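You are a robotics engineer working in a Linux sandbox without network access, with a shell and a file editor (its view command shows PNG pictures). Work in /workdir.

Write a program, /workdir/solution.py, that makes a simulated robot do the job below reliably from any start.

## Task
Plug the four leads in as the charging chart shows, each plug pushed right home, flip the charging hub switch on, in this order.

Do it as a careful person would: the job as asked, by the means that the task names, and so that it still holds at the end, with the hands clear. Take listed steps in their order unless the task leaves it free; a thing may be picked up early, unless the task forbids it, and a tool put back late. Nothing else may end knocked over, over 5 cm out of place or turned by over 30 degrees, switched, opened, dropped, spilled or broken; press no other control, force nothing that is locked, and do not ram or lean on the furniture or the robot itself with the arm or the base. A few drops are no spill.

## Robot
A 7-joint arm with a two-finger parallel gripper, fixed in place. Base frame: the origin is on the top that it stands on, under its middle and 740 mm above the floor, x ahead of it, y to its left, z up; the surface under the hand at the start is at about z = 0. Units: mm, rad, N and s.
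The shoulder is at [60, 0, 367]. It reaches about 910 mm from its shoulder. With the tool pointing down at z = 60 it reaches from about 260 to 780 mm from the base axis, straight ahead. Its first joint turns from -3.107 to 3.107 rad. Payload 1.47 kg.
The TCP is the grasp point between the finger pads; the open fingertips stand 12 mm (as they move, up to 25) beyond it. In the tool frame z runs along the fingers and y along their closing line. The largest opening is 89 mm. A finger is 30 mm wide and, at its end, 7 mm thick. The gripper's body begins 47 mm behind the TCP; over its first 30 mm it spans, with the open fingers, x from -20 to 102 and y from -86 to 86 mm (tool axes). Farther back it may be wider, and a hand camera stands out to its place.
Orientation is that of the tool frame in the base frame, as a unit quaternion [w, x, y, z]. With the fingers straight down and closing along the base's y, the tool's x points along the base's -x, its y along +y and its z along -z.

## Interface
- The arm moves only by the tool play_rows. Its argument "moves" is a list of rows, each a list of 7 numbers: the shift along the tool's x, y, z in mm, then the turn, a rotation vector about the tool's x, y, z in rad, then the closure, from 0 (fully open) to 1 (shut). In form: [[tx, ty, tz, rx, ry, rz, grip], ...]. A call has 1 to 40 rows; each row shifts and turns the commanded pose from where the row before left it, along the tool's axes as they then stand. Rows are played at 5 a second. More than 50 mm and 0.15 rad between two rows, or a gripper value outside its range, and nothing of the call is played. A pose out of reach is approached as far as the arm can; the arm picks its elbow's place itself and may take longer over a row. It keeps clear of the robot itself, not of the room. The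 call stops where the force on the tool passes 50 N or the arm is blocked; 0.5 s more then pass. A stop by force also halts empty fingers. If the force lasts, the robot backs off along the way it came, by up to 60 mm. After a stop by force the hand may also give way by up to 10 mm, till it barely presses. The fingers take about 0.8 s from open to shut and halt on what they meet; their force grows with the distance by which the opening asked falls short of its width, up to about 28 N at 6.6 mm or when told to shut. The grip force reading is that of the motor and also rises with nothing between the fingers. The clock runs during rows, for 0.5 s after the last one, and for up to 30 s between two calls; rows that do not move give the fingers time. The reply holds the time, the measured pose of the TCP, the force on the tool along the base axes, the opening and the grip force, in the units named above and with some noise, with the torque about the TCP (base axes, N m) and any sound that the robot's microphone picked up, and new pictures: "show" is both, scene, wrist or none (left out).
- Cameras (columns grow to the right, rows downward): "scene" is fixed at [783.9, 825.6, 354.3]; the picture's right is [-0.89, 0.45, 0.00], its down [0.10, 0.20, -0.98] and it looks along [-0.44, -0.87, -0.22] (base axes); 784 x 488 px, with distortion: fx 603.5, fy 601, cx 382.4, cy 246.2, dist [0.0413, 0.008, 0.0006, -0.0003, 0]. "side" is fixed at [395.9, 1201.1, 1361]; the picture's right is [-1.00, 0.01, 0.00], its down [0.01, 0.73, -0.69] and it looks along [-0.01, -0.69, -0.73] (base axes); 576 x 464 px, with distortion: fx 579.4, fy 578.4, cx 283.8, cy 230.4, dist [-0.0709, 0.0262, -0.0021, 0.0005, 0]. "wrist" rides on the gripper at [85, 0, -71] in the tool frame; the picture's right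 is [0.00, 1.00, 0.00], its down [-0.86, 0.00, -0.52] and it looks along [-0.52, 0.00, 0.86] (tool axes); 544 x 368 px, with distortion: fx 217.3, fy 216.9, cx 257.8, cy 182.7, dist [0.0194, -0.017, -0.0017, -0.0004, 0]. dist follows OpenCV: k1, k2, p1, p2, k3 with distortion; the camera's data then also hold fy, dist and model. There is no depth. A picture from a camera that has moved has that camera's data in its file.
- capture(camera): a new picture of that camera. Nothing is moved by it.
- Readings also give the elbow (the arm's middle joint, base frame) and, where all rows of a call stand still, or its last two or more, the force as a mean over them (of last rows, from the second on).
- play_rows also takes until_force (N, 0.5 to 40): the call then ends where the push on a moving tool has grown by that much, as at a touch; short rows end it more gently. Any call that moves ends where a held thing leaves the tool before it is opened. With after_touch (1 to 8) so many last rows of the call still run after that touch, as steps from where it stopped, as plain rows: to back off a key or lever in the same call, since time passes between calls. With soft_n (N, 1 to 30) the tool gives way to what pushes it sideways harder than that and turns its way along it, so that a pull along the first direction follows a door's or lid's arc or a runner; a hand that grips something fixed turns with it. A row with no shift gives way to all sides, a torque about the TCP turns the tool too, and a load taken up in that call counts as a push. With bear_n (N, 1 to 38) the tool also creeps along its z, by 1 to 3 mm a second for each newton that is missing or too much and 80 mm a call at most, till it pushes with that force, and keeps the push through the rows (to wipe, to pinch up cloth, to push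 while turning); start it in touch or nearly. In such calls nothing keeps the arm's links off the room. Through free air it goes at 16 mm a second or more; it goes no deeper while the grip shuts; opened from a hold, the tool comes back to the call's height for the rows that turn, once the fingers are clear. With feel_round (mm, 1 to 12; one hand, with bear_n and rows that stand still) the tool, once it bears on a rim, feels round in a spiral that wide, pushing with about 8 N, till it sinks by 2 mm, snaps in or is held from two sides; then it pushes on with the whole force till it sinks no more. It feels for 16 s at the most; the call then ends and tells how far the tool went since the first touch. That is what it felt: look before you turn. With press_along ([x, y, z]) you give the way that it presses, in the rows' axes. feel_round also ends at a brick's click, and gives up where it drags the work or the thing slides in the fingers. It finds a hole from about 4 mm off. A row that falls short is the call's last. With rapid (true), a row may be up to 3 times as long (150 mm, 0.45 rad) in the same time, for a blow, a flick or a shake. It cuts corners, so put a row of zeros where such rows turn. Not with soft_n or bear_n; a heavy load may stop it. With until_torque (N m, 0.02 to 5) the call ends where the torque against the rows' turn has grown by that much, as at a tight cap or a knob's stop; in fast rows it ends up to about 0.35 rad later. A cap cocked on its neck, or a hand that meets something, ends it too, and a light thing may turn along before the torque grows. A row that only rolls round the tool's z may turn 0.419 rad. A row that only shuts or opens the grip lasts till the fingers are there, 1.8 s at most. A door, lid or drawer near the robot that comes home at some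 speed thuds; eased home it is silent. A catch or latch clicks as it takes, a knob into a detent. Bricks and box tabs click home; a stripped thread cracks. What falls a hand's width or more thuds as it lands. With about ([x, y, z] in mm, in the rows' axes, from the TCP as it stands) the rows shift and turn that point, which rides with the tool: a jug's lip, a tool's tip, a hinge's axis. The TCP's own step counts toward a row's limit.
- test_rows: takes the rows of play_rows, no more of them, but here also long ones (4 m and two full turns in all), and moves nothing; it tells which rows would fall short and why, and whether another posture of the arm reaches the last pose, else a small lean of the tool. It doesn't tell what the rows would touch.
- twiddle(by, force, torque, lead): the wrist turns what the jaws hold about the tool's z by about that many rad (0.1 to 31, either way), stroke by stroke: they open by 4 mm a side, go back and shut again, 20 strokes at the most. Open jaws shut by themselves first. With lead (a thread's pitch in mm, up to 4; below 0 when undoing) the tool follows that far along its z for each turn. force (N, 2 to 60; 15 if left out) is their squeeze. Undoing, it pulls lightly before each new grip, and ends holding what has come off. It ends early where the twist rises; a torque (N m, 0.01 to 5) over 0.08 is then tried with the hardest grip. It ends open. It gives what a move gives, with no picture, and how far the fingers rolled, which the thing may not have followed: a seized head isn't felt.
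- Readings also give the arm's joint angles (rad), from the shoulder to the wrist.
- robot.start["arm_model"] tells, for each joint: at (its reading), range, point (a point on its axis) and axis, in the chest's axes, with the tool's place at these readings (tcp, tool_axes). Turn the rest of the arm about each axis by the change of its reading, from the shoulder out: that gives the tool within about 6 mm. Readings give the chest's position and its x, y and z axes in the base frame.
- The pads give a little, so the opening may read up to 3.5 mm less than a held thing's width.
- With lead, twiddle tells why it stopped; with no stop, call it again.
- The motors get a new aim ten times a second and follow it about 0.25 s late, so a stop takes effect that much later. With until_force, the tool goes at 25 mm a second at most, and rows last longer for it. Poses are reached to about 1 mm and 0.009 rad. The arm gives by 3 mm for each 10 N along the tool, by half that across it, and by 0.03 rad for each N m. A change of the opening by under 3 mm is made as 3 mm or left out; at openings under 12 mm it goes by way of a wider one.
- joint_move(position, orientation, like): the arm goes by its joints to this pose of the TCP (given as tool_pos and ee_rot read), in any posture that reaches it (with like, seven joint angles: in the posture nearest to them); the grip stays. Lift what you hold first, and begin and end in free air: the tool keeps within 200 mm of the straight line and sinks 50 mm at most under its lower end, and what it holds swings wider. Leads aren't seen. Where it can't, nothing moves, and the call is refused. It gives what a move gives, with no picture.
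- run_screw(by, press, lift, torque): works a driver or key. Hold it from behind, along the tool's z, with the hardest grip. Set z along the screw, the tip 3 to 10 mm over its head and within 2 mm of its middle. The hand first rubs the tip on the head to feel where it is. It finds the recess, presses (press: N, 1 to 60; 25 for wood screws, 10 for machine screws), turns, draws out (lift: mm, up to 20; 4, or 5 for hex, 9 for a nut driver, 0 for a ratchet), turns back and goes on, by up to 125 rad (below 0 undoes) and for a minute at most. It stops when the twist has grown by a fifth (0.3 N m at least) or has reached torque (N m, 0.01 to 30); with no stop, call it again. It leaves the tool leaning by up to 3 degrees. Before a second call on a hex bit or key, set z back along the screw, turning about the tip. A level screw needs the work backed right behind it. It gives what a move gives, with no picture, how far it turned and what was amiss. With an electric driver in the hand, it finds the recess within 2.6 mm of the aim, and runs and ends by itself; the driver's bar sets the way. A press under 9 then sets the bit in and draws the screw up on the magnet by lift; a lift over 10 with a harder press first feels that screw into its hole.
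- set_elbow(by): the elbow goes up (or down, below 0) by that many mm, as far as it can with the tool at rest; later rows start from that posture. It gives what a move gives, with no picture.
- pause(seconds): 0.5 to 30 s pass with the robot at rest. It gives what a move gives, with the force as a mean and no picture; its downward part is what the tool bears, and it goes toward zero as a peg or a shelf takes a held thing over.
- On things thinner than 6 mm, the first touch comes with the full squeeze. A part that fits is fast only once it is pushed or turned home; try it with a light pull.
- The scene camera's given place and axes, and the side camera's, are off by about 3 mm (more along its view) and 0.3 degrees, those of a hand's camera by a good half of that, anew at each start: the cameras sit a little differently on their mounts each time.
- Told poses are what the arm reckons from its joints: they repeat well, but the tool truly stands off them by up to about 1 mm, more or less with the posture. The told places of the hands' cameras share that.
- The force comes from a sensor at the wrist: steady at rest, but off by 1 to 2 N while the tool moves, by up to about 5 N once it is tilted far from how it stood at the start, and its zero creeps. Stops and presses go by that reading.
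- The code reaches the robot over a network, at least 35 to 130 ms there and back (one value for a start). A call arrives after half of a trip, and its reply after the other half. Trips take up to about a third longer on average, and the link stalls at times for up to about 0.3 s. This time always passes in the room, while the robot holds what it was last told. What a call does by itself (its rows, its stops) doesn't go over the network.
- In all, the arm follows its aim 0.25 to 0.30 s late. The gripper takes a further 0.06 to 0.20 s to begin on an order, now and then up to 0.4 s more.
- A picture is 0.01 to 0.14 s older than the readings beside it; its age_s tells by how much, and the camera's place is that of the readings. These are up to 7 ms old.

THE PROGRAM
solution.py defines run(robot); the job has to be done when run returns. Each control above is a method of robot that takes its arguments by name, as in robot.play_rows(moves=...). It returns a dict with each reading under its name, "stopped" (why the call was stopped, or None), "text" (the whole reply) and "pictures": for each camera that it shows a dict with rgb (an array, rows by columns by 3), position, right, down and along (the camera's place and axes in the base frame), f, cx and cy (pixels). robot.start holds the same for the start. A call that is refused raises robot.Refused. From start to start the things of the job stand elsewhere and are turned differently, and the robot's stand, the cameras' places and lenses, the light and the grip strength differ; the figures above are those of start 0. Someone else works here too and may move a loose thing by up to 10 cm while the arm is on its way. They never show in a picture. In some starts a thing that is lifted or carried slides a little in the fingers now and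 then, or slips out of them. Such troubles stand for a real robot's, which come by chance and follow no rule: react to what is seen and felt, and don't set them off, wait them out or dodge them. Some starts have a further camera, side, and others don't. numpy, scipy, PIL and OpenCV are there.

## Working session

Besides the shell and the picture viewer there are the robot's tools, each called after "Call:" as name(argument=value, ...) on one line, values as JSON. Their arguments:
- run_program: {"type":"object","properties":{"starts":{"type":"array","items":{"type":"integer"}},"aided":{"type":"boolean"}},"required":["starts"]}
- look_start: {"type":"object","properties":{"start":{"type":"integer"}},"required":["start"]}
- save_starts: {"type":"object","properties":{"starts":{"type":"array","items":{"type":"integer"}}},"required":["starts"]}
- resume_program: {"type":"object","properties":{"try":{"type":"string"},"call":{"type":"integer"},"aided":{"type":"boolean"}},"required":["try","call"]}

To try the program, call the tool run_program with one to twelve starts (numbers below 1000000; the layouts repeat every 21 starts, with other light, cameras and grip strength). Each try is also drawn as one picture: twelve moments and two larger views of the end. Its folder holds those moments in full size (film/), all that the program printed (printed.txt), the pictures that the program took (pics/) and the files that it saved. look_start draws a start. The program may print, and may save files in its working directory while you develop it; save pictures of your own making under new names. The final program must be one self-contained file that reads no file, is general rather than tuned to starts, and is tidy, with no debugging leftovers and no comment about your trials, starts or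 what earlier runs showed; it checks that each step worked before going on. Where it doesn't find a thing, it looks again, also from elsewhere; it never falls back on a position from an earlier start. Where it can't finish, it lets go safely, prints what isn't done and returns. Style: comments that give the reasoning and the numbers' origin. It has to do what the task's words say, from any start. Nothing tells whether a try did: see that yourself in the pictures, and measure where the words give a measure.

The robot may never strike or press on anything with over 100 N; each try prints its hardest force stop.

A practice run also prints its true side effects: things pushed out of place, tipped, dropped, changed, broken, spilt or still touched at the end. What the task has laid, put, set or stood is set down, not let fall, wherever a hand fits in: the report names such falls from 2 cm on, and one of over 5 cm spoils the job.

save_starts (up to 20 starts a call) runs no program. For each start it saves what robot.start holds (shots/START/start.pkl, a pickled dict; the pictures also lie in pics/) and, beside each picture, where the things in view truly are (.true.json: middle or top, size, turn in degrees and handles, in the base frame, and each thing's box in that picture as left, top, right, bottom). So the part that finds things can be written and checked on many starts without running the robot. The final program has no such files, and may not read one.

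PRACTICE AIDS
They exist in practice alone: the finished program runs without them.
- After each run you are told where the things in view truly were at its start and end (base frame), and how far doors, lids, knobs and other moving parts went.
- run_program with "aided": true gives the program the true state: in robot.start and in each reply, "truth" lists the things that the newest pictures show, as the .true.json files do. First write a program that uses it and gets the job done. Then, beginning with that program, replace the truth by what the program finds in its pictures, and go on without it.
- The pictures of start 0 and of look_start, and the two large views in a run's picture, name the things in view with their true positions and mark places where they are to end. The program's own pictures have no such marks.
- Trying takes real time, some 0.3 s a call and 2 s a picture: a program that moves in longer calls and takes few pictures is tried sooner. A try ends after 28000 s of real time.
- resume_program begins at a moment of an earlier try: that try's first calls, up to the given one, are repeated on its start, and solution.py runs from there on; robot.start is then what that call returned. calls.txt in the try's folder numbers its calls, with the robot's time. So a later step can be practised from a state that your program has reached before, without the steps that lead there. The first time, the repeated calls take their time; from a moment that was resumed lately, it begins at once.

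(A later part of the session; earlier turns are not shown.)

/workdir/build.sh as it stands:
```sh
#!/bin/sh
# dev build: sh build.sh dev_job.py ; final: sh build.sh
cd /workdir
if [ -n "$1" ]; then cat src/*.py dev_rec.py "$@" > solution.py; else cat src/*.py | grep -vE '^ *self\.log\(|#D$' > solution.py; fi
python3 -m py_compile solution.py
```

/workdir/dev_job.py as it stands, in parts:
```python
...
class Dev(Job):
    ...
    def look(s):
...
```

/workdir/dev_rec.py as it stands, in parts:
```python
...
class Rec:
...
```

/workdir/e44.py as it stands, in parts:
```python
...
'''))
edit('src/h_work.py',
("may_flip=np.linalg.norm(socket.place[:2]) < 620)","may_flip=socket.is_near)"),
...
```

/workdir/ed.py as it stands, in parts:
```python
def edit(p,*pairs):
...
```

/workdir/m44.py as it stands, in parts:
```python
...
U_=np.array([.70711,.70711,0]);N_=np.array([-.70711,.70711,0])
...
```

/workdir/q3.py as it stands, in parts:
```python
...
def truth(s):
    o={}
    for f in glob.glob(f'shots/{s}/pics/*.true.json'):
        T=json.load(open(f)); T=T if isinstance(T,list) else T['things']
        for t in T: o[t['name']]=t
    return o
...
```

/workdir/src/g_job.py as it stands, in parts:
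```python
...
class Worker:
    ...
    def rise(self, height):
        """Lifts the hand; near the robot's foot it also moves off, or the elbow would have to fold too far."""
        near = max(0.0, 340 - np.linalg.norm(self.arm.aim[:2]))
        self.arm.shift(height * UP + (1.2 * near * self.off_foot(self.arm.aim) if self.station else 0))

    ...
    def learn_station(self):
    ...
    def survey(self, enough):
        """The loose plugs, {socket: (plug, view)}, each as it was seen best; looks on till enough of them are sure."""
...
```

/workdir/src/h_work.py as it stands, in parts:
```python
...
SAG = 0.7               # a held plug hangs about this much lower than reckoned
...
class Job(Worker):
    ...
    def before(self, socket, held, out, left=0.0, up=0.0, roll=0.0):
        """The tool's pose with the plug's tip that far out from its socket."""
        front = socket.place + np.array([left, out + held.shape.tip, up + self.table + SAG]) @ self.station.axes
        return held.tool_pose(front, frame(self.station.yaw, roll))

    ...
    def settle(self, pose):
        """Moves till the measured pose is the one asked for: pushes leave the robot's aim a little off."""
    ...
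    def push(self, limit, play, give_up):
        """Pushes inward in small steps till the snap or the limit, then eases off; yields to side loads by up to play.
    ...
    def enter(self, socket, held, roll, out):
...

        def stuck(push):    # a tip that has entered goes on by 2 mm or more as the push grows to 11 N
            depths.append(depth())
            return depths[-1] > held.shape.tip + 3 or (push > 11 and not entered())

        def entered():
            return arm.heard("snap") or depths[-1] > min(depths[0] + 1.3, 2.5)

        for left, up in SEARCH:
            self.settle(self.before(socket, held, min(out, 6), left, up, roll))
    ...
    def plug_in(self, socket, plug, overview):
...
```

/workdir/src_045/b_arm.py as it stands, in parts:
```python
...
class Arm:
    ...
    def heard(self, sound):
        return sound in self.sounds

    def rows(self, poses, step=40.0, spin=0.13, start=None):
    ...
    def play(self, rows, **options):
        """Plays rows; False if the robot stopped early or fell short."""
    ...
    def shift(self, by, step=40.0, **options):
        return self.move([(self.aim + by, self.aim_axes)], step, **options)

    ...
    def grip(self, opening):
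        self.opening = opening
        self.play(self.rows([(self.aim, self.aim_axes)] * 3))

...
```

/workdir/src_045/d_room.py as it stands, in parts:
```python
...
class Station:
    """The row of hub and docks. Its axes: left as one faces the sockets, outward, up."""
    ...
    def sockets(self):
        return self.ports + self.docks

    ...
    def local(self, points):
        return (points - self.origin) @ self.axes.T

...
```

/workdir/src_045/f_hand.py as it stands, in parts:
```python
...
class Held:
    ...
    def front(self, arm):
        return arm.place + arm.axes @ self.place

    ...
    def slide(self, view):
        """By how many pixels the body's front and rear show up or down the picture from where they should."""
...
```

```bash
cd /workdir; cat > x17.py <<'EOF'
class Done(Exception): pass
class T(Dev):
    def log(s,*w):
        if w[0]!='  push': Dev.log(s,*w)
    def enter(s,socket,held,roll,out):
        arm=s.arm; st=s.station
        depth=lambda: (held.front(arm)-socket.place)@st.inward+held.shape.tip
        where=lambda: (st.axes@(held.front(arm)-socket.place))[[0,2]]-[0,s.table+SAG]
        def back():
            if arm.heard('snap'):
                arm.shift(-(held.shape.tip+30)*st.inward,step=2); s.log('pulled',arm.gap,arm.sounds); arm.sounds=''
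                s.settle(s.before(socket,held,10,roll=roll)); s.log('slide',held.slide(s.look()))
            else: arm.shift(-7*st.inward,step=3)
        for left,up in ((0,0),(2,2),(-2,-2),(3,0),(0,-3),(-3,2),(0,0)):
            s.settle(s.before(socket,held,6,left,up,roll)); rest=arm.force
            arm.shift(22*st.inward,step=2,until_force=3); d0=depth(); t0=arm.robot.last['time_s']
            arm.play(arm.rows([(arm.aim,arm.aim_axes)]*2),bear_n=9,feel_round=4,press_along=[*map(float,arm.axes.T@st.inward)])
            txt=arm.robot.last['text']
            s.log('FEEL',left,up,d0,depth(),where(),st.axes@(arm.force-rest),arm.robot.last['time_s']-t0,arm.gap,arm.sounds,'|',str(arm.stopped)[:200], [l for l in txt.splitlines() if 'feel' in l or 'sank' in l][:2])
            arm.aim,arm.aim_axes=arm.place,arm.axes
            back()
        s.log('slide',held.slide(s.look()))
        for up in (-2,-1,0,1,2):
            for left in (-2,-1,0,1,2):
                s.settle(s.before(socket,held,6,left,up,roll)); rec=[]; w0=where()
                def gu(p): rec.append((p,depth(),where())); return p>9
                s.push(11,(3.0 if socket.is_near else 1.5),gu)
                if rec: s.log('MAP',left,up,w0,rec[-1][0],rec[-1][1],rec[-1][2],arm.sounds)
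                else: s.log('MAP',left,up,w0,arm.sounds)
                back()
        s.log('slide',held.slide(s.look()))
        raise Done
def run(robot):
    r=Rec(robot); j=T(r); a=j.arm
    try:
        j.learn_station(); st=j.station
        sw=np.array(r.truth['charging hub switch']['centre'],float); sw[2]=0; TT=Station(sw+60*U_+46*N_,-np.pi/4)
        j.log('station',np.degrees(st.yaw),*[TT.local(s.place) for s in st.sockets[::3]+st.docks])
        for s,n in zip(st.sockets,'port1 port2 port3 port4 baby tooth face night'.split()): s.name=n
        so=st.docks[0]; a.grip(27)
        for _ in range(6):
            try:
                f=j.survey(lambda sure: so in sure); j.plug_in(so,*f[so])
            except Trouble as t: j.log('TROUBLE',str(t))
    except Done: pass
    except Exception:
        import traceback; j.log(traceback.format_exc()); print('CRASH')
EOF
python3 - <<'EOF'
from ed import edit
edit('src/h_work.py',
("""        def stuck(push):    # a tip that has entered goes on by 2 mm or more as the push grows to 11 N
            depths.append(depth())
            return depths[-1] > held.shape.tip + 3 or (push > 11 and not entered())

        def entered():
            return arm.heard("snap") or depths[-1] > min(depths[0] + 1.3, 2.5)
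""","""        def stuck(push):    # a tip that has entered goes on by 2 mm or more as the push grows to 11 N
            if push > 2.5:
                depths.append(depth())
            return depth() > held.shape.tip + 3 or (push > 11 and not entered())

        def entered():
            return arm.heard("snap") or (bool(depths) and depths[-1] > min(depths[0] + 1.3, 2.5))
"""))
EOF
sh build.sh dev_job.py x17.py
```

```text
(no output)
```

Call:
run_program(starts=[147,52,80], aided=true)

```text
start 147: the program ran to its end; ended at 411 s after 291 calls; force stops 0; side effects: orange lead b is still touched; picture: runs/047_start147/film.png
truly, at the start (base frame, mm): teal lead middle [567.0, 221.0, 2.0]; teal wide plug middle [497.0, 111.0, 5.0], turned 157.0 degrees; teal round plug middle [538.0, 94.0, 6.0], turned 157.0 degrees; orange lead middle [209.0, 119.0, 2.0]; orange wide plug middle [327.0, 175.0, 5.0], turned -74.0 degrees; orange narrow plug middle [338.0, 133.0, 5.0], turned -74.0 degrees; purple lead middle [492.0, 293.0, 2.0]; purple wide plug middle [369.0, 250.0, 5.0], turned 119.0 degrees; purple round plug middle [390.0, 211.0, 6.0], turned 119.0 degrees; red lead middle [267.0, -65.0, 2.0]; red wide plug middle [384.0, -8.0, 5.0], turned -74.0 degrees; red narrow plug middle [395.0, -51.0, 5.0], turned -74.0 degrees; charging hub switch middle [522.0, -41.0, 56.0], turned to -0.0 degrees (shut 0.0, open 20.0)
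truly, at the end (base frame, mm): teal lead middle [569.0, 228.0, 2.0]; teal wide plug middle [505.0, 125.0, 5.0], turned 166.0 degrees; teal round plug middle [538.0, 94.0, 6.0], turned 157.0 degrees; orange lead middle [505.0, 172.0, 11.0]; orange wide plug middle [324.0, 223.0, 5.0], turned 50.0 degrees; orange narrow plug middle [672.0, 215.0, 28.0], turned -135.0 degrees; purple lead middle [492.0, 293.0, 2.0]; purple wide plug middle [369.0, 250.0, 5.0], turned 119.0 degrees; purple round plug middle [390.0, 211.0, 6.0], turned 119.0 degrees; red lead middle [267.0, -65.0, 2.0]; red wide plug middle [384.0, -8.0, 5.0], turned -74.0 degrees; red narrow plug middle [395.0, -51.0, 5.0], turned -74.0 degrees; charging hub switch middle [522.0, -41.0, 56.0], turned to -0.0 degrees (shut 0.0, open 20.0); charging chart middle [687.0, -150.0, 133.0], turned -136.0 degrees; cable tie box middle [1097.0, 232.0, 20.0], turned -130.0 degrees
truly, parts that move: charging hub switch turns from 0 (shut) to 20 (open) degrees: -0 at the start, -0 to -0 on the way, -0 at the end

start 52: the program ran to its end; ended at 422 s after 298 calls; force stops 0; side effects: orange lead b is still touched; picture: runs/047_start52/film.png
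truly, at the start (base frame, mm): teal lead middle [733.0, 271.0, 2.0]; teal wide plug middle [624.0, 217.0, 5.0], turned 110.0 degrees; teal round plug middle [639.0, 176.0, 6.0], turned 110.0 degrees; orange lead middle [230.0, 139.0, 2.0]; orange wide plug middle [342.0, 206.0, 5.0], turned -69.0 degrees; orange narrow plug middle [356.0, 164.0, 5.0], turned -69.0 degrees; purple lead middle [477.0, 393.0, 2.0]; purple wide plug middle [413.0, 279.0, 5.0], turned 161.0 degrees; purple round plug middle [454.0, 264.0, 6.0], turned 161.0 degrees; red lead middle [390.0, 101.0, 2.0]; red wide plug middle [498.0, 174.0, 5.0], turned -65.0 degrees; red narrow plug middle [515.0, 134.0, 5.0], turned -65.0 degrees; charging hub switch middle [557.0, -6.0, 56.0], turned to -0.0 degrees (shut 0.0, open 20.0); brush head box middle [355.0, -510.0, 55.0], turned -147.0 degrees; charging chart middle [739.0, -93.0, 133.0], turned -133.0 degrees
truly, at the end (base frame, mm): teal lead middle [733.0, 271.0, 2.0]; teal wide plug middle [624.0, 217.0, 5.0], turned 110.0 degrees; teal round plug middle [639.0, 176.0, 6.0], turned 110.0 degrees; orange lead middle [526.0, 210.0, 12.0]; orange wide plug middle [335.0, 254.0, 5.0], turned 53.0 degrees; orange narrow plug middle [707.0, 252.0, 31.0], turned -135.0 degrees; purple lead middle [477.0, 393.0, 2.0]; purple wide plug middle [413.0, 279.0, 5.0], turned 161.0 degrees; purple round plug middle [454.0, 264.0, 6.0], turned 161.0 degrees; red lead middle [391.0, 101.0, 2.0]; red wide plug middle [498.0, 174.0, 5.0], turned -65.0 degrees; red narrow plug middle [516.0, 135.0, 5.0], turned -66.0 degrees; charging hub switch middle [557.0, -6.0, 56.0], turned to -0.0 degrees (shut 0.0, open 20.0); charging chart middle [739.0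, -93.0, 133.0], turned -133.0 degrees; cable tie box middle [1133.0, 268.0, 20.0], turned -130.0 degrees
truly, parts that move: charging hub switch turns from 0 (shut) to 20 (open) degrees: -0 at the start, -0 to -0 on the way, -0 at the end

start 80: the program ran to its end; ended at 430 s after 343 calls; force stops 0; side effects: orange lead b is still touched; picture: runs/047_start80/film.png
truly, at the start (base frame, mm): teal lead middle [574.0, 291.0, 4.0]; teal wide plug middle [491.0, 183.0, 5.0], turned 149.0 degrees; teal round plug middle [542.0, 171.0, 6.0], turned 150.0 degrees; orange lead middle [218.0, -11.0, 2.0]; orange wide plug middle [276.0, 105.0, 5.0], turned -36.0 degrees; orange narrow plug middle [311.0, 79.0, 5.0], turned -36.0 degrees; purple lead middle [559.0, 285.0, 3.0]; purple wide plug middle [436.0, 250.0, 5.0], turned 123.0 degrees; purple round plug middle [452.0, 205.0, 6.0], turned 115.0 degrees; red lead middle [251.0, -120.0, 2.0]; red wide plug middle [344.0, -28.0, 5.0], turned -55.0 degrees; red narrow plug middle [368.0, -65.0, 5.0], turned -55.0 degrees; charging hub switch middle [522.0, -41.0, 56.0], turned to -0.0 degrees (shut 0.0, open 20.0)
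truly, at the end (base frame, mm): teal lead middle [574.0, 291.0, 4.0]; teal wide plug middle [491.0, 183.0, 5.0], turned 149.0 degrees; teal round plug middle [542.0, 171.0, 6.0], turned 150.0 degrees; orange lead middle [484.0, 184.0, 12.0]; orange wide plug middle [269.0, 142.0, 5.0], turned 99.0 degrees; orange narrow plug middle [672.0, 216.0, 33.0], turned -135.0 degrees; purple lead middle [559.0, 285.0, 3.0]; purple wide plug middle [436.0, 250.0, 5.0], turned 123.0 degrees; purple round plug middle [452.0, 205.0, 6.0], turned 115.0 degrees; red lead middle [251.0, -120.0, 2.0]; red wide plug middle [344.0, -28.0, 5.0], turned -55.0 degrees; red narrow plug middle [368.0, -65.0, 5.0], turned -55.0 degrees; charging hub switch middle [522.0, -41.0, 56.0], turned to -0.0 degrees (shut 0.0, open 20.0); charging chart middle [728.0, -95.0, 133.0], turned -133.0 degrees; cable tie box middle [1097.0, 232.0, 20.0], turned -130.0 degrees
truly, parts that move: charging hub switch turns from 0 (shut) to 20 (open) degrees: -0 at the start, -0 to -0 on the way, -0 at the end
```

```bash
cd /workdir; for s in 147 52 80; do echo == $s; grep -E "station|true|seen|FEEL|MAP|pulled|slide|TROUBLE|Error" runs/047_start$s/dev.txt | cut -c13-260; done
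```

```text
== 147
station 314.95 [59.2 0.2 29.8] [-60.8 0.3 29.8] [-335.4 0.6 29.8] [224.1 0.1 29.8] [334.1 -0.0 29.8] [-335.4 0.6 29.8] [-224.9 0.5 29.8]
true [0.98 0.4 0.0] 0 
slide [-1.0 -2.0] 13.9
true [0.47 0.32 0.58] 0 
slide [-1.0 -2.0] 13.9
seen [0.25 0.0 -2.25]
FEEL 0 0 -0.53 1.94 [0.19 0.25] [0.35 0.35 -0.2] 11.4 13.9  | STOP 2: it sank and bears agai ['stopped in row 2: it sank and bears again, or is held from two sides; the commanded pose is now the measured one']
FEEL 2 2 -0.16 2.25 [0.05 2.19] [-0.35 0.49 0.0] 13.2 13.9  | STOP 2: it sank and bears agai ['stopped in row 2: it sank and bears again, or is held from two sides; the commanded pose is now the measured one']
FEEL -2 -2 -0.2 2.69 [-0.05 1.44] [-0.42 0.57 0.9] 14.7 13.9  | STOP 2: it sank and bears agai ['stopped in row 2: it sank and bears again, or is held from two sides; the commanded pose is now the measured one']
FEEL 3 0 -0.21 2.5 [-0.73 1.8] [0.64 0.92 0.4] 15.3 13.9  | STOP 2: it sank and bears agai ['stopped in row 2: it sank and bears again, or is held from two sides; the commanded pose is now the measured one']
FEEL 0 -3 0.12 3.12 [-0.09 2.62] [0.3 7.7 -2.8] 17.2 13.9  | None []
FEEL -3 2 2.5 4.99 [-0.95 3.95] [0.42 0.0 0.1] 11.6 13.9  | STOP 2: it sank and bears agai ['stopped in row 2: it sank and bears again, or is held from two sides; the commanded pose is now the measured one']
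FEEL 0 0 3.62 8.86 [-1.2 10.8] [2.6 6.2 0.9] 10.8 14.5  | None []
slide [14.0 -9.0]
MAP -2 -2 [-2.81 -1.97] 8.41 5.96 [-2.13 -3.09] 
MAP -1 -2 [-1.19 -2.39] 8.98 5.98 [-0.64 -2.71] 
MAP 0 -2 [0.61 -1.18] 8.48 5.99 [0.83 -2.02] 
MAP 1 -2 [1.04 -1.95] 10.96 6.1 [1.76 -2.28] 
MAP 2 -2 [2.18 -2.31] 10.54 6.22 [2.58 -2.46] 
MAP -2 -1 [-2.27 -1.33] 8.63 6.19 [-0.99 -1.77] 
MAP -1 -1 [-1.07 -1.04] 10.54 6.32 [-0.46 -1.28] 
MAP 0 -1 [-0.59 -1.32] 10.89 6.27 [0.47 -1.38] 
MAP 1 -1 [1.25 -1.31] 10.68 5.73 [1.55 -1.52] 
MAP 2 -1 [2.0 -0.64] 10.96 5.75 [2.4 -1.43] 
MAP -2 0 [-2.3 -0.3] 8.7 5.87 [-1.2 -0.56] 
MAP -1 0 [-1.2 0.07] 8.77 5.84 [-0.91 -0.13] 
MAP 0 0 [-0.31 0.3] 10.75 5.9 [0.6 -0.24] 
MAP 1 0 [0.84 0.05] 9.19 5.83 [1.79 -0.42] 
MAP 2 0 [2.75 0.39] 10.89 6.01 [2.88 -0.33] 
MAP -2 1 [-1.95 1.34] 9.05 5.69 [-1.15 0.53] 
MAP -1 1 [-0.69 1.55] 10.75 5.94 [-0.24 1.15] 
MAP 0 1 [0.13 1.42] 8.98 5.96 [0.51 1.54] 
MAP 1 1 [1.08 1.18] 8.98 5.96 [1.7 0.37] 
MAP 2 1 [1.77 1.39] 9.76 5.91 [2.37 0.36] 
MAP -2 2 [-1.66 1.97] 8.91 6.06 [-1.08 1.33] 
MAP -1 2 [-1.61 2.47] 10.68 6.04 [-0.49 1.52] 
MAP 0 2 [-0.05 1.43] 8.77 6.39 [0.59 1.12] 
MAP 1 2 [0.6 1.98] 8.7 6.12 [1.33 1.88] 
MAP 2 2 [1.78 2.18] 9.4 6.25 [2.41 1.2] 
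slide [14.0 -11.0]
== 52
station 314.85 [60.0 -0.2 29.8] [-60.0 0.1 29.8] [-334.5 0.8 29.8] [225.2 -0.7 29.8] [335.1 -1.0 29.8] [-334.5 0.8 29.8] [-225.0 0.5 29.8]
true [0.32 0.29 -0.2] 0 
slide [0.0 -1.0] 14.0
true [0.85 0.24 0.34] 0 
slide [-1.0 -3.0] 14.0
seen [-0.25 -0.0 -1.75]
FEEL 0 0 -1.23 1.94 [0.36 0.73] [7.8 3.8 -5.4] 17.2 14.0  | None []
FEEL 2 2 1.61 1.74 [-0.11 1.07] [-11.6 15.6 13.4] 9.6 14.0  | STOP 2: it sank and bears agai ['stopped in row 2: it sank and bears again, or is held from two sides; the commanded pose is now the measured one']
FEEL -2 -2 0.02 2.34 [0.28 0.66] [-9.8 25.4 3.2] 17.2 14.0  | None []
FEEL 3 0 2.22 2.54 [0.57 0.57] [-7.2 22.4 10.1] 17.2 14.0  | None []
FEEL 0 -3 2.52 2.53 [0.24 -0.28] [2.2 8.8 -12.5] 11.6 14.0  | STOP 2: it sank and bears agai ['stopped in row 2: it sank and bears again, or is held from two sides; the commanded pose is now the measured one']
FEEL -3 2 -0.82 2.28 [-0.19 1.79] [0.56 1.42 0.0] 12.3 14.0  | STOP 2: it sank and bears agai ['stopped in row 2: it sank and bears again, or is held from two sides; the commanded pose is now the measured one']
FEEL 0 0 -0.02 2.84 [0.33 1.87] [0.07 0.78 0.7] 13.8 14.0  | STOP 2: it sank and bears agai ['stopped in row 2: it sank and bears again, or is held from two sides; the commanded pose is now the measured one']
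slide [-4.0 -6.0]
MAP -2 -2 [-1.8 -2.17] 8.41 0.14 [-1.44 -3.17] 
MAP -1 -2 [-0.85 -1.51] 10.74 0.07 [-0.52 -2.46] 
MAP 0 -2 [-0.34 -2.03] 10.88 0.38 [0.6 -2.44] 
MAP 1 -2 [0.93 -1.71] 8.13 0.09 [1.45 -2.29] 
MAP 2 -2 [2.41 -1.33] 8.98 0.33 [3.04 -2.31] 
MAP -2 -1 [-1.81 -0.84] 10.96 0.14 [-1.25 -1.54] 
MAP -1 -1 [-1.41 -1.33] 8.48 0.08 [-0.26 -2.33] 
MAP 0 -1 [-0.25 -0.98] 8.83 0.55 [1.22 0.45] 
MAP 1 -1 [0.61 -0.82] 9.97 0.68 [1.0 0.11] 
MAP 2 -1 [2.51 -1.37] 10.81 0.16 [2.64 -1.91] 
MAP -2 0 [-1.72 -0.1] 9.05 1.27 [-0.61 0.21] 
MAP -1 0 [-0.66 -0.05] 10.11 1.9 [-0.04 0.23] 
MAP 0 0 [0.85 -0.09] 7.64 1.04 [0.74 0.29] 
MAP 1 0 [1.22 0.16] 9.33 0.38 [1.31 0.02] 
MAP 2 0 [1.71 0.15] 10.81 0.04 [3.22 -1.19] 
MAP -2 1 [-1.67 1.02] 9.55 1.02 [-0.83 -0.06] 
MAP -1 1 [-1.05 1.15] 10.32 2.24 [-0.58 0.21] 
MAP 0 1 [-0.0 1.34] 8.13 1.55 [0.57 0.28] 
MAP 1 1 [0.9 1.24] 10.39 0.48 [1.21 0.73] 
MAP 2 1 [1.34 1.62] 8.84 0.47 [2.33 0.57] 
MAP -2 2 [-1.83 1.98] 9.54 1.78 [-0.69 1.19] 
MAP -1 2 [-1.42 2.0] 9.33 2.24 [-0.16 1.97] 
MAP 0 2 [-0.37 1.46] 9.54 1.55 [0.86 1.98] 
MAP 1 2 [1.5 2.06] 10.32 0.47 [1.66 1.14] 
MAP 2 2 [1.87 2.09] 8.13 0.33 [3.24 0.77] 
slide [-5.0 -5.0]
== 80
station 315.12 [60.3 1.0 29.8] [-59.7 0.8 29.8] [-334.9 0.2 29.8] [224.9 1.3 29.8] [334.6 1.6 29.8] [-334.9 0.2 29.8] [-224.7 0.4 29.8]
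true [0.37 0.16 -0.1] 0 
slide [0.0 0.0] 14.0
true [1.7 0.13 0.27] -2 
slide [-1.0 -3.0] 14.0
seen [0.0 0.0 -1.25]
FEEL 0 0 -1.84 5.13 [0.35 -1.37] [-0.35 0.78 -0.5] 6.2 14.0 heard: snap | STOP 2: it sank and bears agai ['stopped in row 2: it sank and bears again, or is held from two sides; the commanded pose is now the measured one']
pulled 14.0 heard: snapheard: pop
slide [-1.0 -3.0]
FEEL 2 2 -0.95 3.95 [-0.04 -0.36] [0.28 0.57 0.1] 9.6 14.0  | STOP 2: it sank and bears agai ['stopped in row 2: it sank and bears again, or is held from two sides; the commanded pose is now the measured one']
FEEL -2 -2 -0.68 5.03 [0.1 0.03] [0.14 0.28 0.6] 10.0 14.0 heard: snap | STOP 2: it sank and bears agai ['stopped in row 2: it sank and bears again, or is held from two sides; the commanded pose is now the measured one']
pulled 14.0 heard: snapheard: pop
slide [-2.0 -3.0]
FEEL 3 0 -0.52 4.68 [0.13 -0.42] [0.14 0.71 0.2] 8.4 14.0 heard: snap | STOP 2: it sank and bears agai ['stopped in row 2: it sank and bears again, or is held from two sides; the commanded pose is now the measured one']
pulled 14.0 heard: snapheard: pop
slide [-1.0 -2.0]
FEEL 0 -3 -0.58 4.84 [0.11 -0.56] [-0.21 0.92 0.5] 6.0 14.0 heard: snap | STOP 2: it sank and bears agai ['stopped in row 2: it sank and bears again, or is held from two sides; the commanded pose is now the measured one']
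pulled 14.0 heard: snapheard: pop
slide [-2.0 -3.0]
FEEL -3 2 -0.28 5.59 [0.08 -0.12] [0.5 0.64 0.2] 5.8 14.0 heard: snap | STOP 2: it sank and bears agai ['stopped in row 2: it sank and bears again, or is held from two sides; the commanded pose is now the measured one']
pulled 14.0 heard: snapheard: pop
slide [-3.0 -3.0]
FEEL 0 0 -1.03 5.52 [0.28 0.2] [0.21 0.21 0.4] 3.7 14.0 heard: snap | STOP 2: it sank and bears agai ['stopped in row 2: it sank and bears again, or is held from two sides; the commanded pose is now the measured one']
pulled 14.0 heard: snapheard: pop
slide [-3.0 -3.0]
slide [-3.0 -3.0]
MAP -2 -2 [-1.92 -2.5] 8.63 -0.27 [-0.99 -2.6] 
MAP -1 -2 [-0.29 -2.54] 9.06 -0.33 [0.87 -2.47] 
MAP 0 -2 [-0.21 -1.49] 8.35 -0.31 [0.36 -2.35] 
MAP 1 -2 [0.97 -1.84] 9.2 -0.28 [1.13 -2.54] 
MAP 2 -2 [2.39 -2.14] 7.92 -0.02 [3.06 -2.14] 
MAP -2 -1 [-2.41 -1.01] 8.69 4.15 [0.01 -1.22] heard: snap
pulled 14.0 heard: snapheard: pop
slide [-2.0 -4.0]
MAP -1 -1 [-0.39 -0.9] 8.41 3.03 [-0.14 -1.3] heard: snap
pulled 14.0 heard: snapheard: pop
slide [-2.0 -4.0]
MAP 0 -1 [0.54 -0.75] 10.26 2.56 [0.15 -1.17] 
MAP 1 -1 [1.4 -0.6] 9.69 2.42 [0.43 -1.27] 
MAP 2 -1 [2.31 -0.51] 8.06 -0.24 [2.24 -1.18] 
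MAP -2 0 [-1.64 0.22] 9.4 -0.4 [-1.26 0.67] 
MAP -1 0 [-1.01 0.16] 8.49 3.39 [0.01 -0.33] heard: snap
pulled 14.0 heard: snapheard: pop
slide [-1.0 -3.0]
MAP 0 0 [-0.46 0.18] 9.05 3.23 [0.49 -0.11] 
MAP 1 0 [0.89 0.5] 9.9 2.71 [0.47 -0.25] 
MAP 2 0 [1.76 -0.65] 7.92 0.04 [2.35 -0.48] 
MAP -2 1 [-2.3 1.61] 8.35 -0.13 [-1.97 1.03] 
MAP -1 1 [-1.73 0.57] 7.64 2.9 [-0.12 0.56] heard: snap
pulled 14.0 heard: snapheard: pop
slide [-2.0 -2.0]
MAP 0 1 [0.05 1.34] 7.99 4.52 [0.29 0.65] heard: snap
pulled 14.0 heard: snapheard: pop
slide [-3.0 -3.0]
MAP 1 1 [1.02 1.44] 9.98 0.58 [1.12 0.64] 
MAP 2 1 [2.25 1.18] 9.06 0.04 [2.49 1.18] 
MAP -2 2 [-2.47 2.31] 8.06 0.07 [-1.75 2.03] 
MAP -1 2 [-0.79 1.75] 10.11 3.36 [-0.07 1.75] 
MAP 0 2 [-0.4 3.99] 8.06 2.78 [0.48 3.46] 
MAP 1 2 [1.16 1.54] 8.21 0.42 [1.46 1.18] 
MAP 2 2 [1.56 2.8] 7.85 0.65 [2.99 1.69] 
slide [-5.0 -3.0]
```

```bash
cd /workdir
cat > st7.py <<'EOF'
import glob,re,sys,collections,numpy as np
D=collections.defaultdict(list)
for f in sorted(sum([glob.glob(f'runs/{r}_*/dev.txt') for r in sys.argv[1:]],[])):
    cur=None;tr=None;last=None
    for l in open(f):
        w=l.split()
        if len(w)<3: continue
        if w[2]=='next': cur=w[3]
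        if w[2]=='try': tr=np.array([float(w[3]),float(w[4])]); last=None; firsts=[]
        elif w[2]=='push' and tr is not None:
            m=re.findall(r'\[([^\]]*)\]',l); last=np.array([float(x) for x in m[1].split()]); F=np.array([float(x) for x in m[0].split()])
        elif w[2] in('caught','finish') and tr is not None and last is not None:
            D[cur].append(np.r_[tr+last,F[0],F[2]]); tr=None
for k,v in D.items(): v=np.array(v); print(k,len(v),v.mean(0).round(2),v.std(0).round(2))
EOF
python3 st7.py 020 021 030 044 046
```

```text
night 47 [-0.11 -0.06 -0.75  1.7 ] [0.44 0.52 1.26 1.3 ]
port3 46 [-0.06  0.13 -0.63  0.77] [0.41 0.72 0.69 1.28]
face 43 [ 0.02 -0.73 -1.18  3.4 ] [0.52 1.14 2.26 4.32]
tooth 46 [-0.59  0.19 -0.72  0.83] [0.58 0.47 1.61 0.95]
port2 47 [ 0.16  0.13 -0.56  0.5 ] [0.46 0.63 0.96 1.15]
port1 49 [-0.02  0.17 -0.42  0.21] [0.57 0.68 0.72 0.93]
baby 51 [ 0.03  0.42 -1.09  0.71] [0.55 0.98 1.17 0.86]
port4 46 [ 0.04  0.13 -0.39  0.81] [0.44 0.68 0.77 1.12]
```

```bash
cd /workdir; grep -n "SEARCH\|SAG" src/*.py; sed -n '/def enter/,/def push_from_behind/p' src/h_work.py
```

```text
src/h_work.py:13:SAG = 0.7               # a held plug hangs about this much lower than reckoned
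src/h_work.py:16:SEARCH = ((0, 0), (0, 2), (0, -2), (-1.8, 1), (1.8, 1), (-1.8, -1), (1.8, -1),
src/h_work.py:274:        front = socket.place + np.array([left, out + held.shape.tip, up + self.table + SAG]) @ self.station.axes
src/h_work.py:353:        for left, up in SEARCH:
    def enter(self, socket, held, roll, out):
        """Gets the tip into its socket, trying round it where it meets the face, and pushes as the grip allows.

        Gives the tool's pose for taking the plug again."""
        arm, station = self.arm, self.station
        # The stiff arm near its base has to yield to the socket; the stretched one does, and has to be kept in line.
        limit, plays = (GRIP_PUSH, (3.0, 3.0)) if socket.is_near else (FAR_PUSH, (1.5, 0.3))

        def depth():
            return (held.front(arm) - socket.place) @ station.inward + held.shape.tip

        def stuck(push):    # a tip that has entered goes on by 2 mm or more as the push grows to 11 N
            if push > 2.5:
                depths.append(depth())
            return depth() > held.shape.tip + 3 or (push > 11 and not entered())

        def entered():
            return arm.heard("snap") or (bool(depths) and depths[-1] > min(depths[0] + 1.3, 2.5))

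        for left, up in SEARCH:
            self.settle(self.before(socket, held, min(out, 6), left, up, roll))
            arm.sounds, depths = "", []
            self.log("try", left, up, self.station.local(arm.place)[1] + depth())
            self.push(limit, plays[0], stuck)
            if entered():
                if not arm.heard("snap"):   # easing off has freed the side loads that jam a plug
                    self.log("caught")
                    self.push(limit + 2, plays[1], stuck)
                # The hand may have slid along the plug, so its own place counts only near the reckoned one.
                place, axes = self.before(socket, held, -held.shape.tip, left, up, roll)
                place = place + np.clip(station.axes @ (arm.place - place), -1.5, 1.5) @ station.axes
                return place - 2 * station.inward + 3 * axes[:, 2], axes    # off the face, and deeper for a sure hold
        self.settle(self.before(socket, held, out, roll=roll))
        raise Trouble("the tip did not find its socket")

    def push_from_behind(self, socket):
```

```bash
cd /workdir; cat x13.py | head -40; cat dev_res.py | head -30; grep -E "route|next face" runs/046_start1[46]*/dev.txt runs/030_start83/dev.txt | grep -A1 "next face" | cut -c1-140; grep -B12 "route" runs/046_start167/dev.txt | grep -E "hover <red narrow"; grep -E "hover <red narrow" runs/046_start146/dev.txt runs/030_start83/dev.txt
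```

```text
# resume 036_start117 at call 97: plug held before the tooth dock
RES=pickle.loads(b"\x80\x04\x95\x95\x03\x00\x00\x00\x00\x00\x00}\x94(\x8c\x05model\x94}\x94(\x8c\x02at\x94]\x94(G?\xf1\xd7h\x9c\xa1\x8b\xd6G\xbf\xdc\xee9.\x1e\xf7<G?\xb64\x97\xb7AJMG@\x02_\xf2\xe4\x8e\x8arG?\xa41z\xccN\xf8\x8cG?\xf4\xbf\x9cb\xa1\xb5\xc8G\xbf\xffW)\xb2\x80\xf1,e\x8c\x05range\x94]\x94(]\x94(G\xc0\x08oD\x91)\x88\x90G@\x08oD\x91)\x88\x90e]\x94(G\xc0\x002V\xff\xc1\x15\xdfG@\x00y\xd5\xe4\xa3\x83'e]\x94(G\xc0\x08oD\x91)\x88\x90G@\x08oD\x91)\x88\x90e]\x94(G\xbf\xaa\xce\xee\x0f<\xb3\xe5G@\tE\xbc\x01\xa3n/e]\x94(G\xc0\x08oD\x91)\x88\x90G@\x08oD\x91)\x88\x90e]\x94(G\xbf\xfa\x87i\xec,\xe4eG@\x08\xda\x80If{_e]\x94(G\xc0\x08oD\x91)\x88\x90G@\x08oD\x91)\x88\x90ee\x8c\x05point\x94]\x94(]\x94(G@N\x00\x00\x00\x00\x00\x00G\x00\x00\x00\x00\x00\x00\x00\x00G\x00\x00\x00\x00\x00\x00\x00\x00e]\x94(G@N\x00\x00\x00\x00\x00\x00G\x00\x00\x00\x00\x00\x00\x00\x00G\x00\x00\x00\x00\x00\x00\x00\x00e]\x94(G@\r\x99\x99\x99\x99\x99\x9aG\xc0\\\xb9\x99\x99\x99\x99\x9aG@py\x99\x99\x99\x99\x9ae]\x94(G@4L\xcc\xcc\xcc\xcc\xcdG\xc0Q\xac\xcc\xcc\xcc\xcc\xcdG@q\xe6fffffe]\x94(G@b\xc6fffffG@o\xe0\x00\x00\x00\x00\x00G@p\xbefffffe]\x94(G@b\xc6fffffG@o\xe0\x00\x00\x00\x00\x00G@p\xbefffffe]\x94(G@f\\\xcc\xcc\xcc\xcc\xcdG@tT\xcc\xcc\xcc\xcc\xcdG@eY\x99\x99\x99\x99\x9aee\x8c\x04axis\x94]\x94(]\x94(G\x00\x00\x00\x00\x00\x00\x00\x00G\x00\x00\x00\x00\x00\x00\x00\x00G?\xf0\x00\x00\x00\x00\x00\x00e]\x94(G\xbf\xec\xbcj~\xf9\xdb#G?\xdc(\xf5\xc2\x8f\\)G\x00\x00\x00\x00\x00\x00\x00\x00e]\x94(G\xbf\xc8\x9a\x02u%F\x0bG\xbf\xd9\x1bqu\x8e!\x96G?\xec\xc8\xb49X\x10be]\x94(G\xbf\xed\xb9\x8c~($\x0bG?\xd7\x93\xdd\x97\xf6+kG\xbf\xa3g\xa0\xf9\tk\xbae]\x94(G?\xd7P\xb0\xf2{\xb2\xffG?\xec\x80\x9dIQ\x82\xaaG\xbf\xd1e+\xd3\xc3a\x13e]\x94(G\xbf\xed\x9e\x83\xe4%\xae\xe6G?\xd8:\xfb~\x90\xff\x97G?\x1a6\xe2\xeb\x1cC-e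]\x94(G\xbfC\xa9*0U2aG\xbfR\x05\xbc\x01\xa3n/G\xbf\xf0\x00\x00\x00\x00\x00\x00ee\x8c\x06slides\x94]\x94(\x89\x89\x89\x89\x89\x89\x89e\x8c\x03tcp\x94]\x94(G@fY\x99\x99\x99\x99\x9aG@tQ\x99\x99\x99\x99\x9aG@5\x00\x00\x00\x00\x00\x00e\x8c\ttool_axes\x94]\x94(]\x94(G\xbf\xf0\x00\x00\x00\x00\x00\x00G?:6\xe2\xeb\x1cC-G?C\xa9*0U2ae]\x94(G?:6\xe2\xeb\x1cC-G?\xf0\x00\x00\x00\x00\x00\x00G\xbfR\x05\xbc\x01\xa3n/e]\x94(G\xbfC\xa9*0U2aG\xbfR\x05\xbc\x01\xa3n/G\xbf\xf0\x00\x00\x00\x00\x00\x00eeu\x8c\x05chest\x94]\x94(G?\xb9\x99\x99\x99\x99\x99\x9aG?\xb9\x99\x99\x99\x99\x99\x9aG@v\xeefffffeu.")
def resumed(robot):
    r=Rec(robot); st=dict(robot.start); st.setdefault('arm_model',RES['model']); st.setdefault('chest position',RES['chest']); r.start=st
    j=Dev.__new__(Dev); j.arm=Arm(r); a=j.arm; j.white=np.array([160,153,138],np.float32); j.colours=COL; j.touches=[0.0]
    a.opening=0.0
    T=j.station=Station(np.array([522,100.5,0])+60*U_+46*N_,-np.pi/4)
    T.ports=[Socket(f'port{k+1}',WIDE,T.at(l,0,SOCKET_HEIGHT)) for k,l in enumerate(PORTS_AT)]
    T.docks=[Socket(n,sh,T.at(l,0,SOCKET_HEIGHT)) for n,sh,l in (('baby',NARROW,224.5),('tooth',ROUND,335),('face',NARROW,-335),('night',ROUND,-225))]
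    for k,s in enumerate(T.sockets): s.colour=k%4
    return j
def tell(j,w):
    r=j.arm.robot; r.capture(camera='wrist'); t=r.truth['teal round plug']; T=j.station; a=j.arm
    j.log('TRUE',w,T.local(np.array(t['centre'],float))-T.local(T.docks[1].place),t['yaw'],t['tilt'],t['foot_top_z'],'tcp',T.local(a.place)-T.local(T.docks[1].place),'twist',np.degrees(T.axes@a.axes@turn_between(a.aim_axes,a.axes)),'gap',a.gap)
_log=Dev.log
def log(s,*w):
    _log(s,*w)
    if str(w[0])=='  push':
        s.k=getattr(s,'k',0)+1
        if s.k%3==0: tell(s,'')
Dev.log=log
def run(robot):
    try:
        j=resumed(robot); a=j.arm; so=j.station.docks[1]; tell(j,'start'); j.log(a.joints, j.station.axes@a.axes[:,2])
        for lim in (GRIP_PUSH,GRIP_PUSH+3):
            j.push(lim,3.0,lambda p: j.station.local(a.place)[1]<21); tell(j,'pushed')
            if a.heard('snap'): return
        for k in range(2):
            j.finish(so); tell(j,'finished')
            if so.home: break
    except Exception:
        import traceback; print(traceback.format_exc()[-600:])

RES=dict(model={'at': [1.00863, -0.31538, -0.40928, 2.23455, -0.13334, 1.20026, -2.47837], 'range': [[-3.05433, 3.05433], [-2.02458, 2.05949], [-3.05433, 3.05433], [-0.05236, 3.15905], [-3.05433, 3.05433], [-1.65806, 3.10669], [-3.05433, 3.05433]], 'point': [[60.0, 0.0, 0.0], [60.0, 0.0, 0.0], [11.6, -76.9, 278.6], [53.6, -49.3, 293.5], [333.0, 157.0, 241.3], [333.0, 157.0, 241.3], [392.8, 203.9, 144.3]], 'axis': [[0.0, 0.0, 1.0], [-0.8461, 0.533, 0.0], [-0.1653, -0.2624, 0.9507], [-0.5745, 0.8091, 0.1234], [0.7333, 0.5758, -0.3617], [-0.6178, 0.7864, -0.0006], [0.0007, -0.0002, -1.0]], 'slides': [False, False, False, False, False, False, False], 'tcp': [392.9, 203.9, -5.5], 'tool_axes': [[-1.0, -0.0026, -0.0007], [-0.0026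, 1.0, -0.0002], [0.0007, -0.0002, -1.0]]},chest=[0.1, 0.0, 367.2],shift=[-1.3221620563545922, -0.08503392375755525, 0.6949050930990457],white=[160.0, 153.0, 138.0],switch=[522.0, -41.0, 0.0])
def resumed(robot):
    r=Rec(robot); st=dict(robot.start); st.setdefault('arm_model',RES['model']); st.setdefault('chest position',RES['chest']); r.start=st
    j=Dev.__new__(Dev); j.arm=Arm(r); a=j.arm; a.camera_shift=np.array(RES['shift']); j.white=np.array(RES['white'],np.float32); j.colours=COL; j.touches=[0.0]
    a.opening=a.gap if st['grip_force']<10 else 0.0
    T=j.station=Station(np.array(RES['switch'])+60*U_+46*N_,-np.pi/4)
    T.ports=[Socket(f'port{k+1}',WIDE,T.at(l,0,SOCKET_HEIGHT)) for k,l in enumerate(PORTS_AT)]
    T.docks=[Socket(n,sh,T.at(l,0,SOCKET_HEIGHT)) for n,sh,l in (('baby',NARROW,224.5),('tooth',ROUND,335),('face',NARROW,-335),('night',ROUND,-225))]
    for k,s in enumerate(T.sockets): s.colour=k%4
    j.look_at_row(0,120,390,-.3,'resume')
    for s in T.sockets:
        t=r.truth.get(f'{NAMES[s.colour]} {s.shape.name} plug'); s.filled=s.home=bool(t and np.linalg.norm(tplug(t).place-s.place)<4)
    return j
runs/046_start146/dev.txt: 175  200.0 next face {'port1': 116, 'baby': 147, 'face': -180, 'port4': 111, 'night': 140}
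runs/046_start146/dev.txt: 198  238.2 next face {'port1': 116, 'baby': 147, 'face': -103, 'port4': 111, 'night': 141}
runs/046_start146/dev.txt: 224  250.6 route -124.55 -0.0 6 [0.0 0.0 0.0]
--
runs/046_start146/dev.txt: 257  304.4 next face {'port1': 113, 'baby': 143, 'face': -35, 'port4': 111, 'night': 141}
runs/046_start146/dev.txt: 323  402.7 next face {'port1': 114, 'baby': 149, 'face': -153, 'port4': 110, 'night': 140}
runs/046_start146/dev.txt: 345  413.5 route 79.36 -0.0 3 [0.0 0.0 0.0]
--
runs/046_start147/dev.txt:  58   68.4 next face {'port1': 127, 'baby': 168, 'port2': 68, 'tooth': 38, 'face': -181, 'port4': 121, 'night': 1
runs/046_start147/dev.txt:  75   86.5 route 2.27 -0.0 10 [0.0 0.0 0.0]
--
runs/046_start167/dev.txt: 148  159.6 next face {'port1': 118, 'baby': 147, 'face': -178, 'port4': 111, 'night': 140}
runs/046_start167/dev.txt: 171  195.6 next face {'port1': 118, 'baby': 147, 'face': -111, 'port4': 111, 'night': 141}
runs/046_start167/dev.txt: 200  210.4 route -114.64 -0.0 3 [0.0 0.0 0.0]
--
runs/030_start83/dev.txt: 151  179.4 next face {'port1': 119, 'baby': 149, 'face': -178, 'port4': 112, 'night': 142}
runs/030_start83/dev.txt: 174  214.6 next face {'port1': 119, 'baby': 148, 'face': -184, 'port4': 112, 'night': 142}
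runs/030_start83/dev.txt: 197  248.9 next face {'port1': 119, 'baby': 148, 'face': -96, 'port4': 112, 'night': 143}
runs/030_start83/dev.txt: 251  295.3 next face {'port1': 119, 'baby': 148, 'face': -117, 'port4': 112, 'night': 142}
runs/030_start83/dev.txt: 307  352.0 next face {'port1': 118, 'baby': 147, 'face': -101, 'port4': 113, 'night': 143}
runs/030_start83/dev.txt: 334  361.4 route -100.74 -0.0 3 [0.0 0.0 0.0]
 183  210.4 hover <red narrow [  8. 144.] yaw 70 mis 0.02 roll 0 dip 5 up 0.2 | err [-1.3  0.8 -1.5] tilt 85 z [-1.0, 13.0]>
runs/046_start146/dev.txt: 209  250.6 hover <red narrow [  1. 160.] yaw 80 mis 0.02 | err [-0.2  0.6 -1.5] tilt 86 z [0.0, 12.0]>
runs/046_start146/dev.txt: 334  413.5 hover <red narrow [-136.   73.] yaw -124 mis 0.01 | err [33.8  1.5 -0.5] tilt 90 z [0.0, 9.0]>
runs/030_start83/dev.txt: 209  263.3 hover <red narrow [-17. 167.] yaw 88 mis 0.01 | err [-0.1  0.5 -0.6] tilt 86 z [0.0, 12.0]>
runs/030_start83/dev.txt: 264  315.5 hover <red narrow [ 16. 133.] yaw 60 mis 0.01 roll 0 dip 5 up 0.8 | err [-0.6  0.2 -0.9] tilt 85 z [-1.0, 13.0]>
runs/030_start83/dev.txt: 317  361.4 hover <red narrow [ 78. 160.] yaw 56 mis 0.01 | err [-0.4  0.   0.3] tilt 90 z [0.0, 9.0]>
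```

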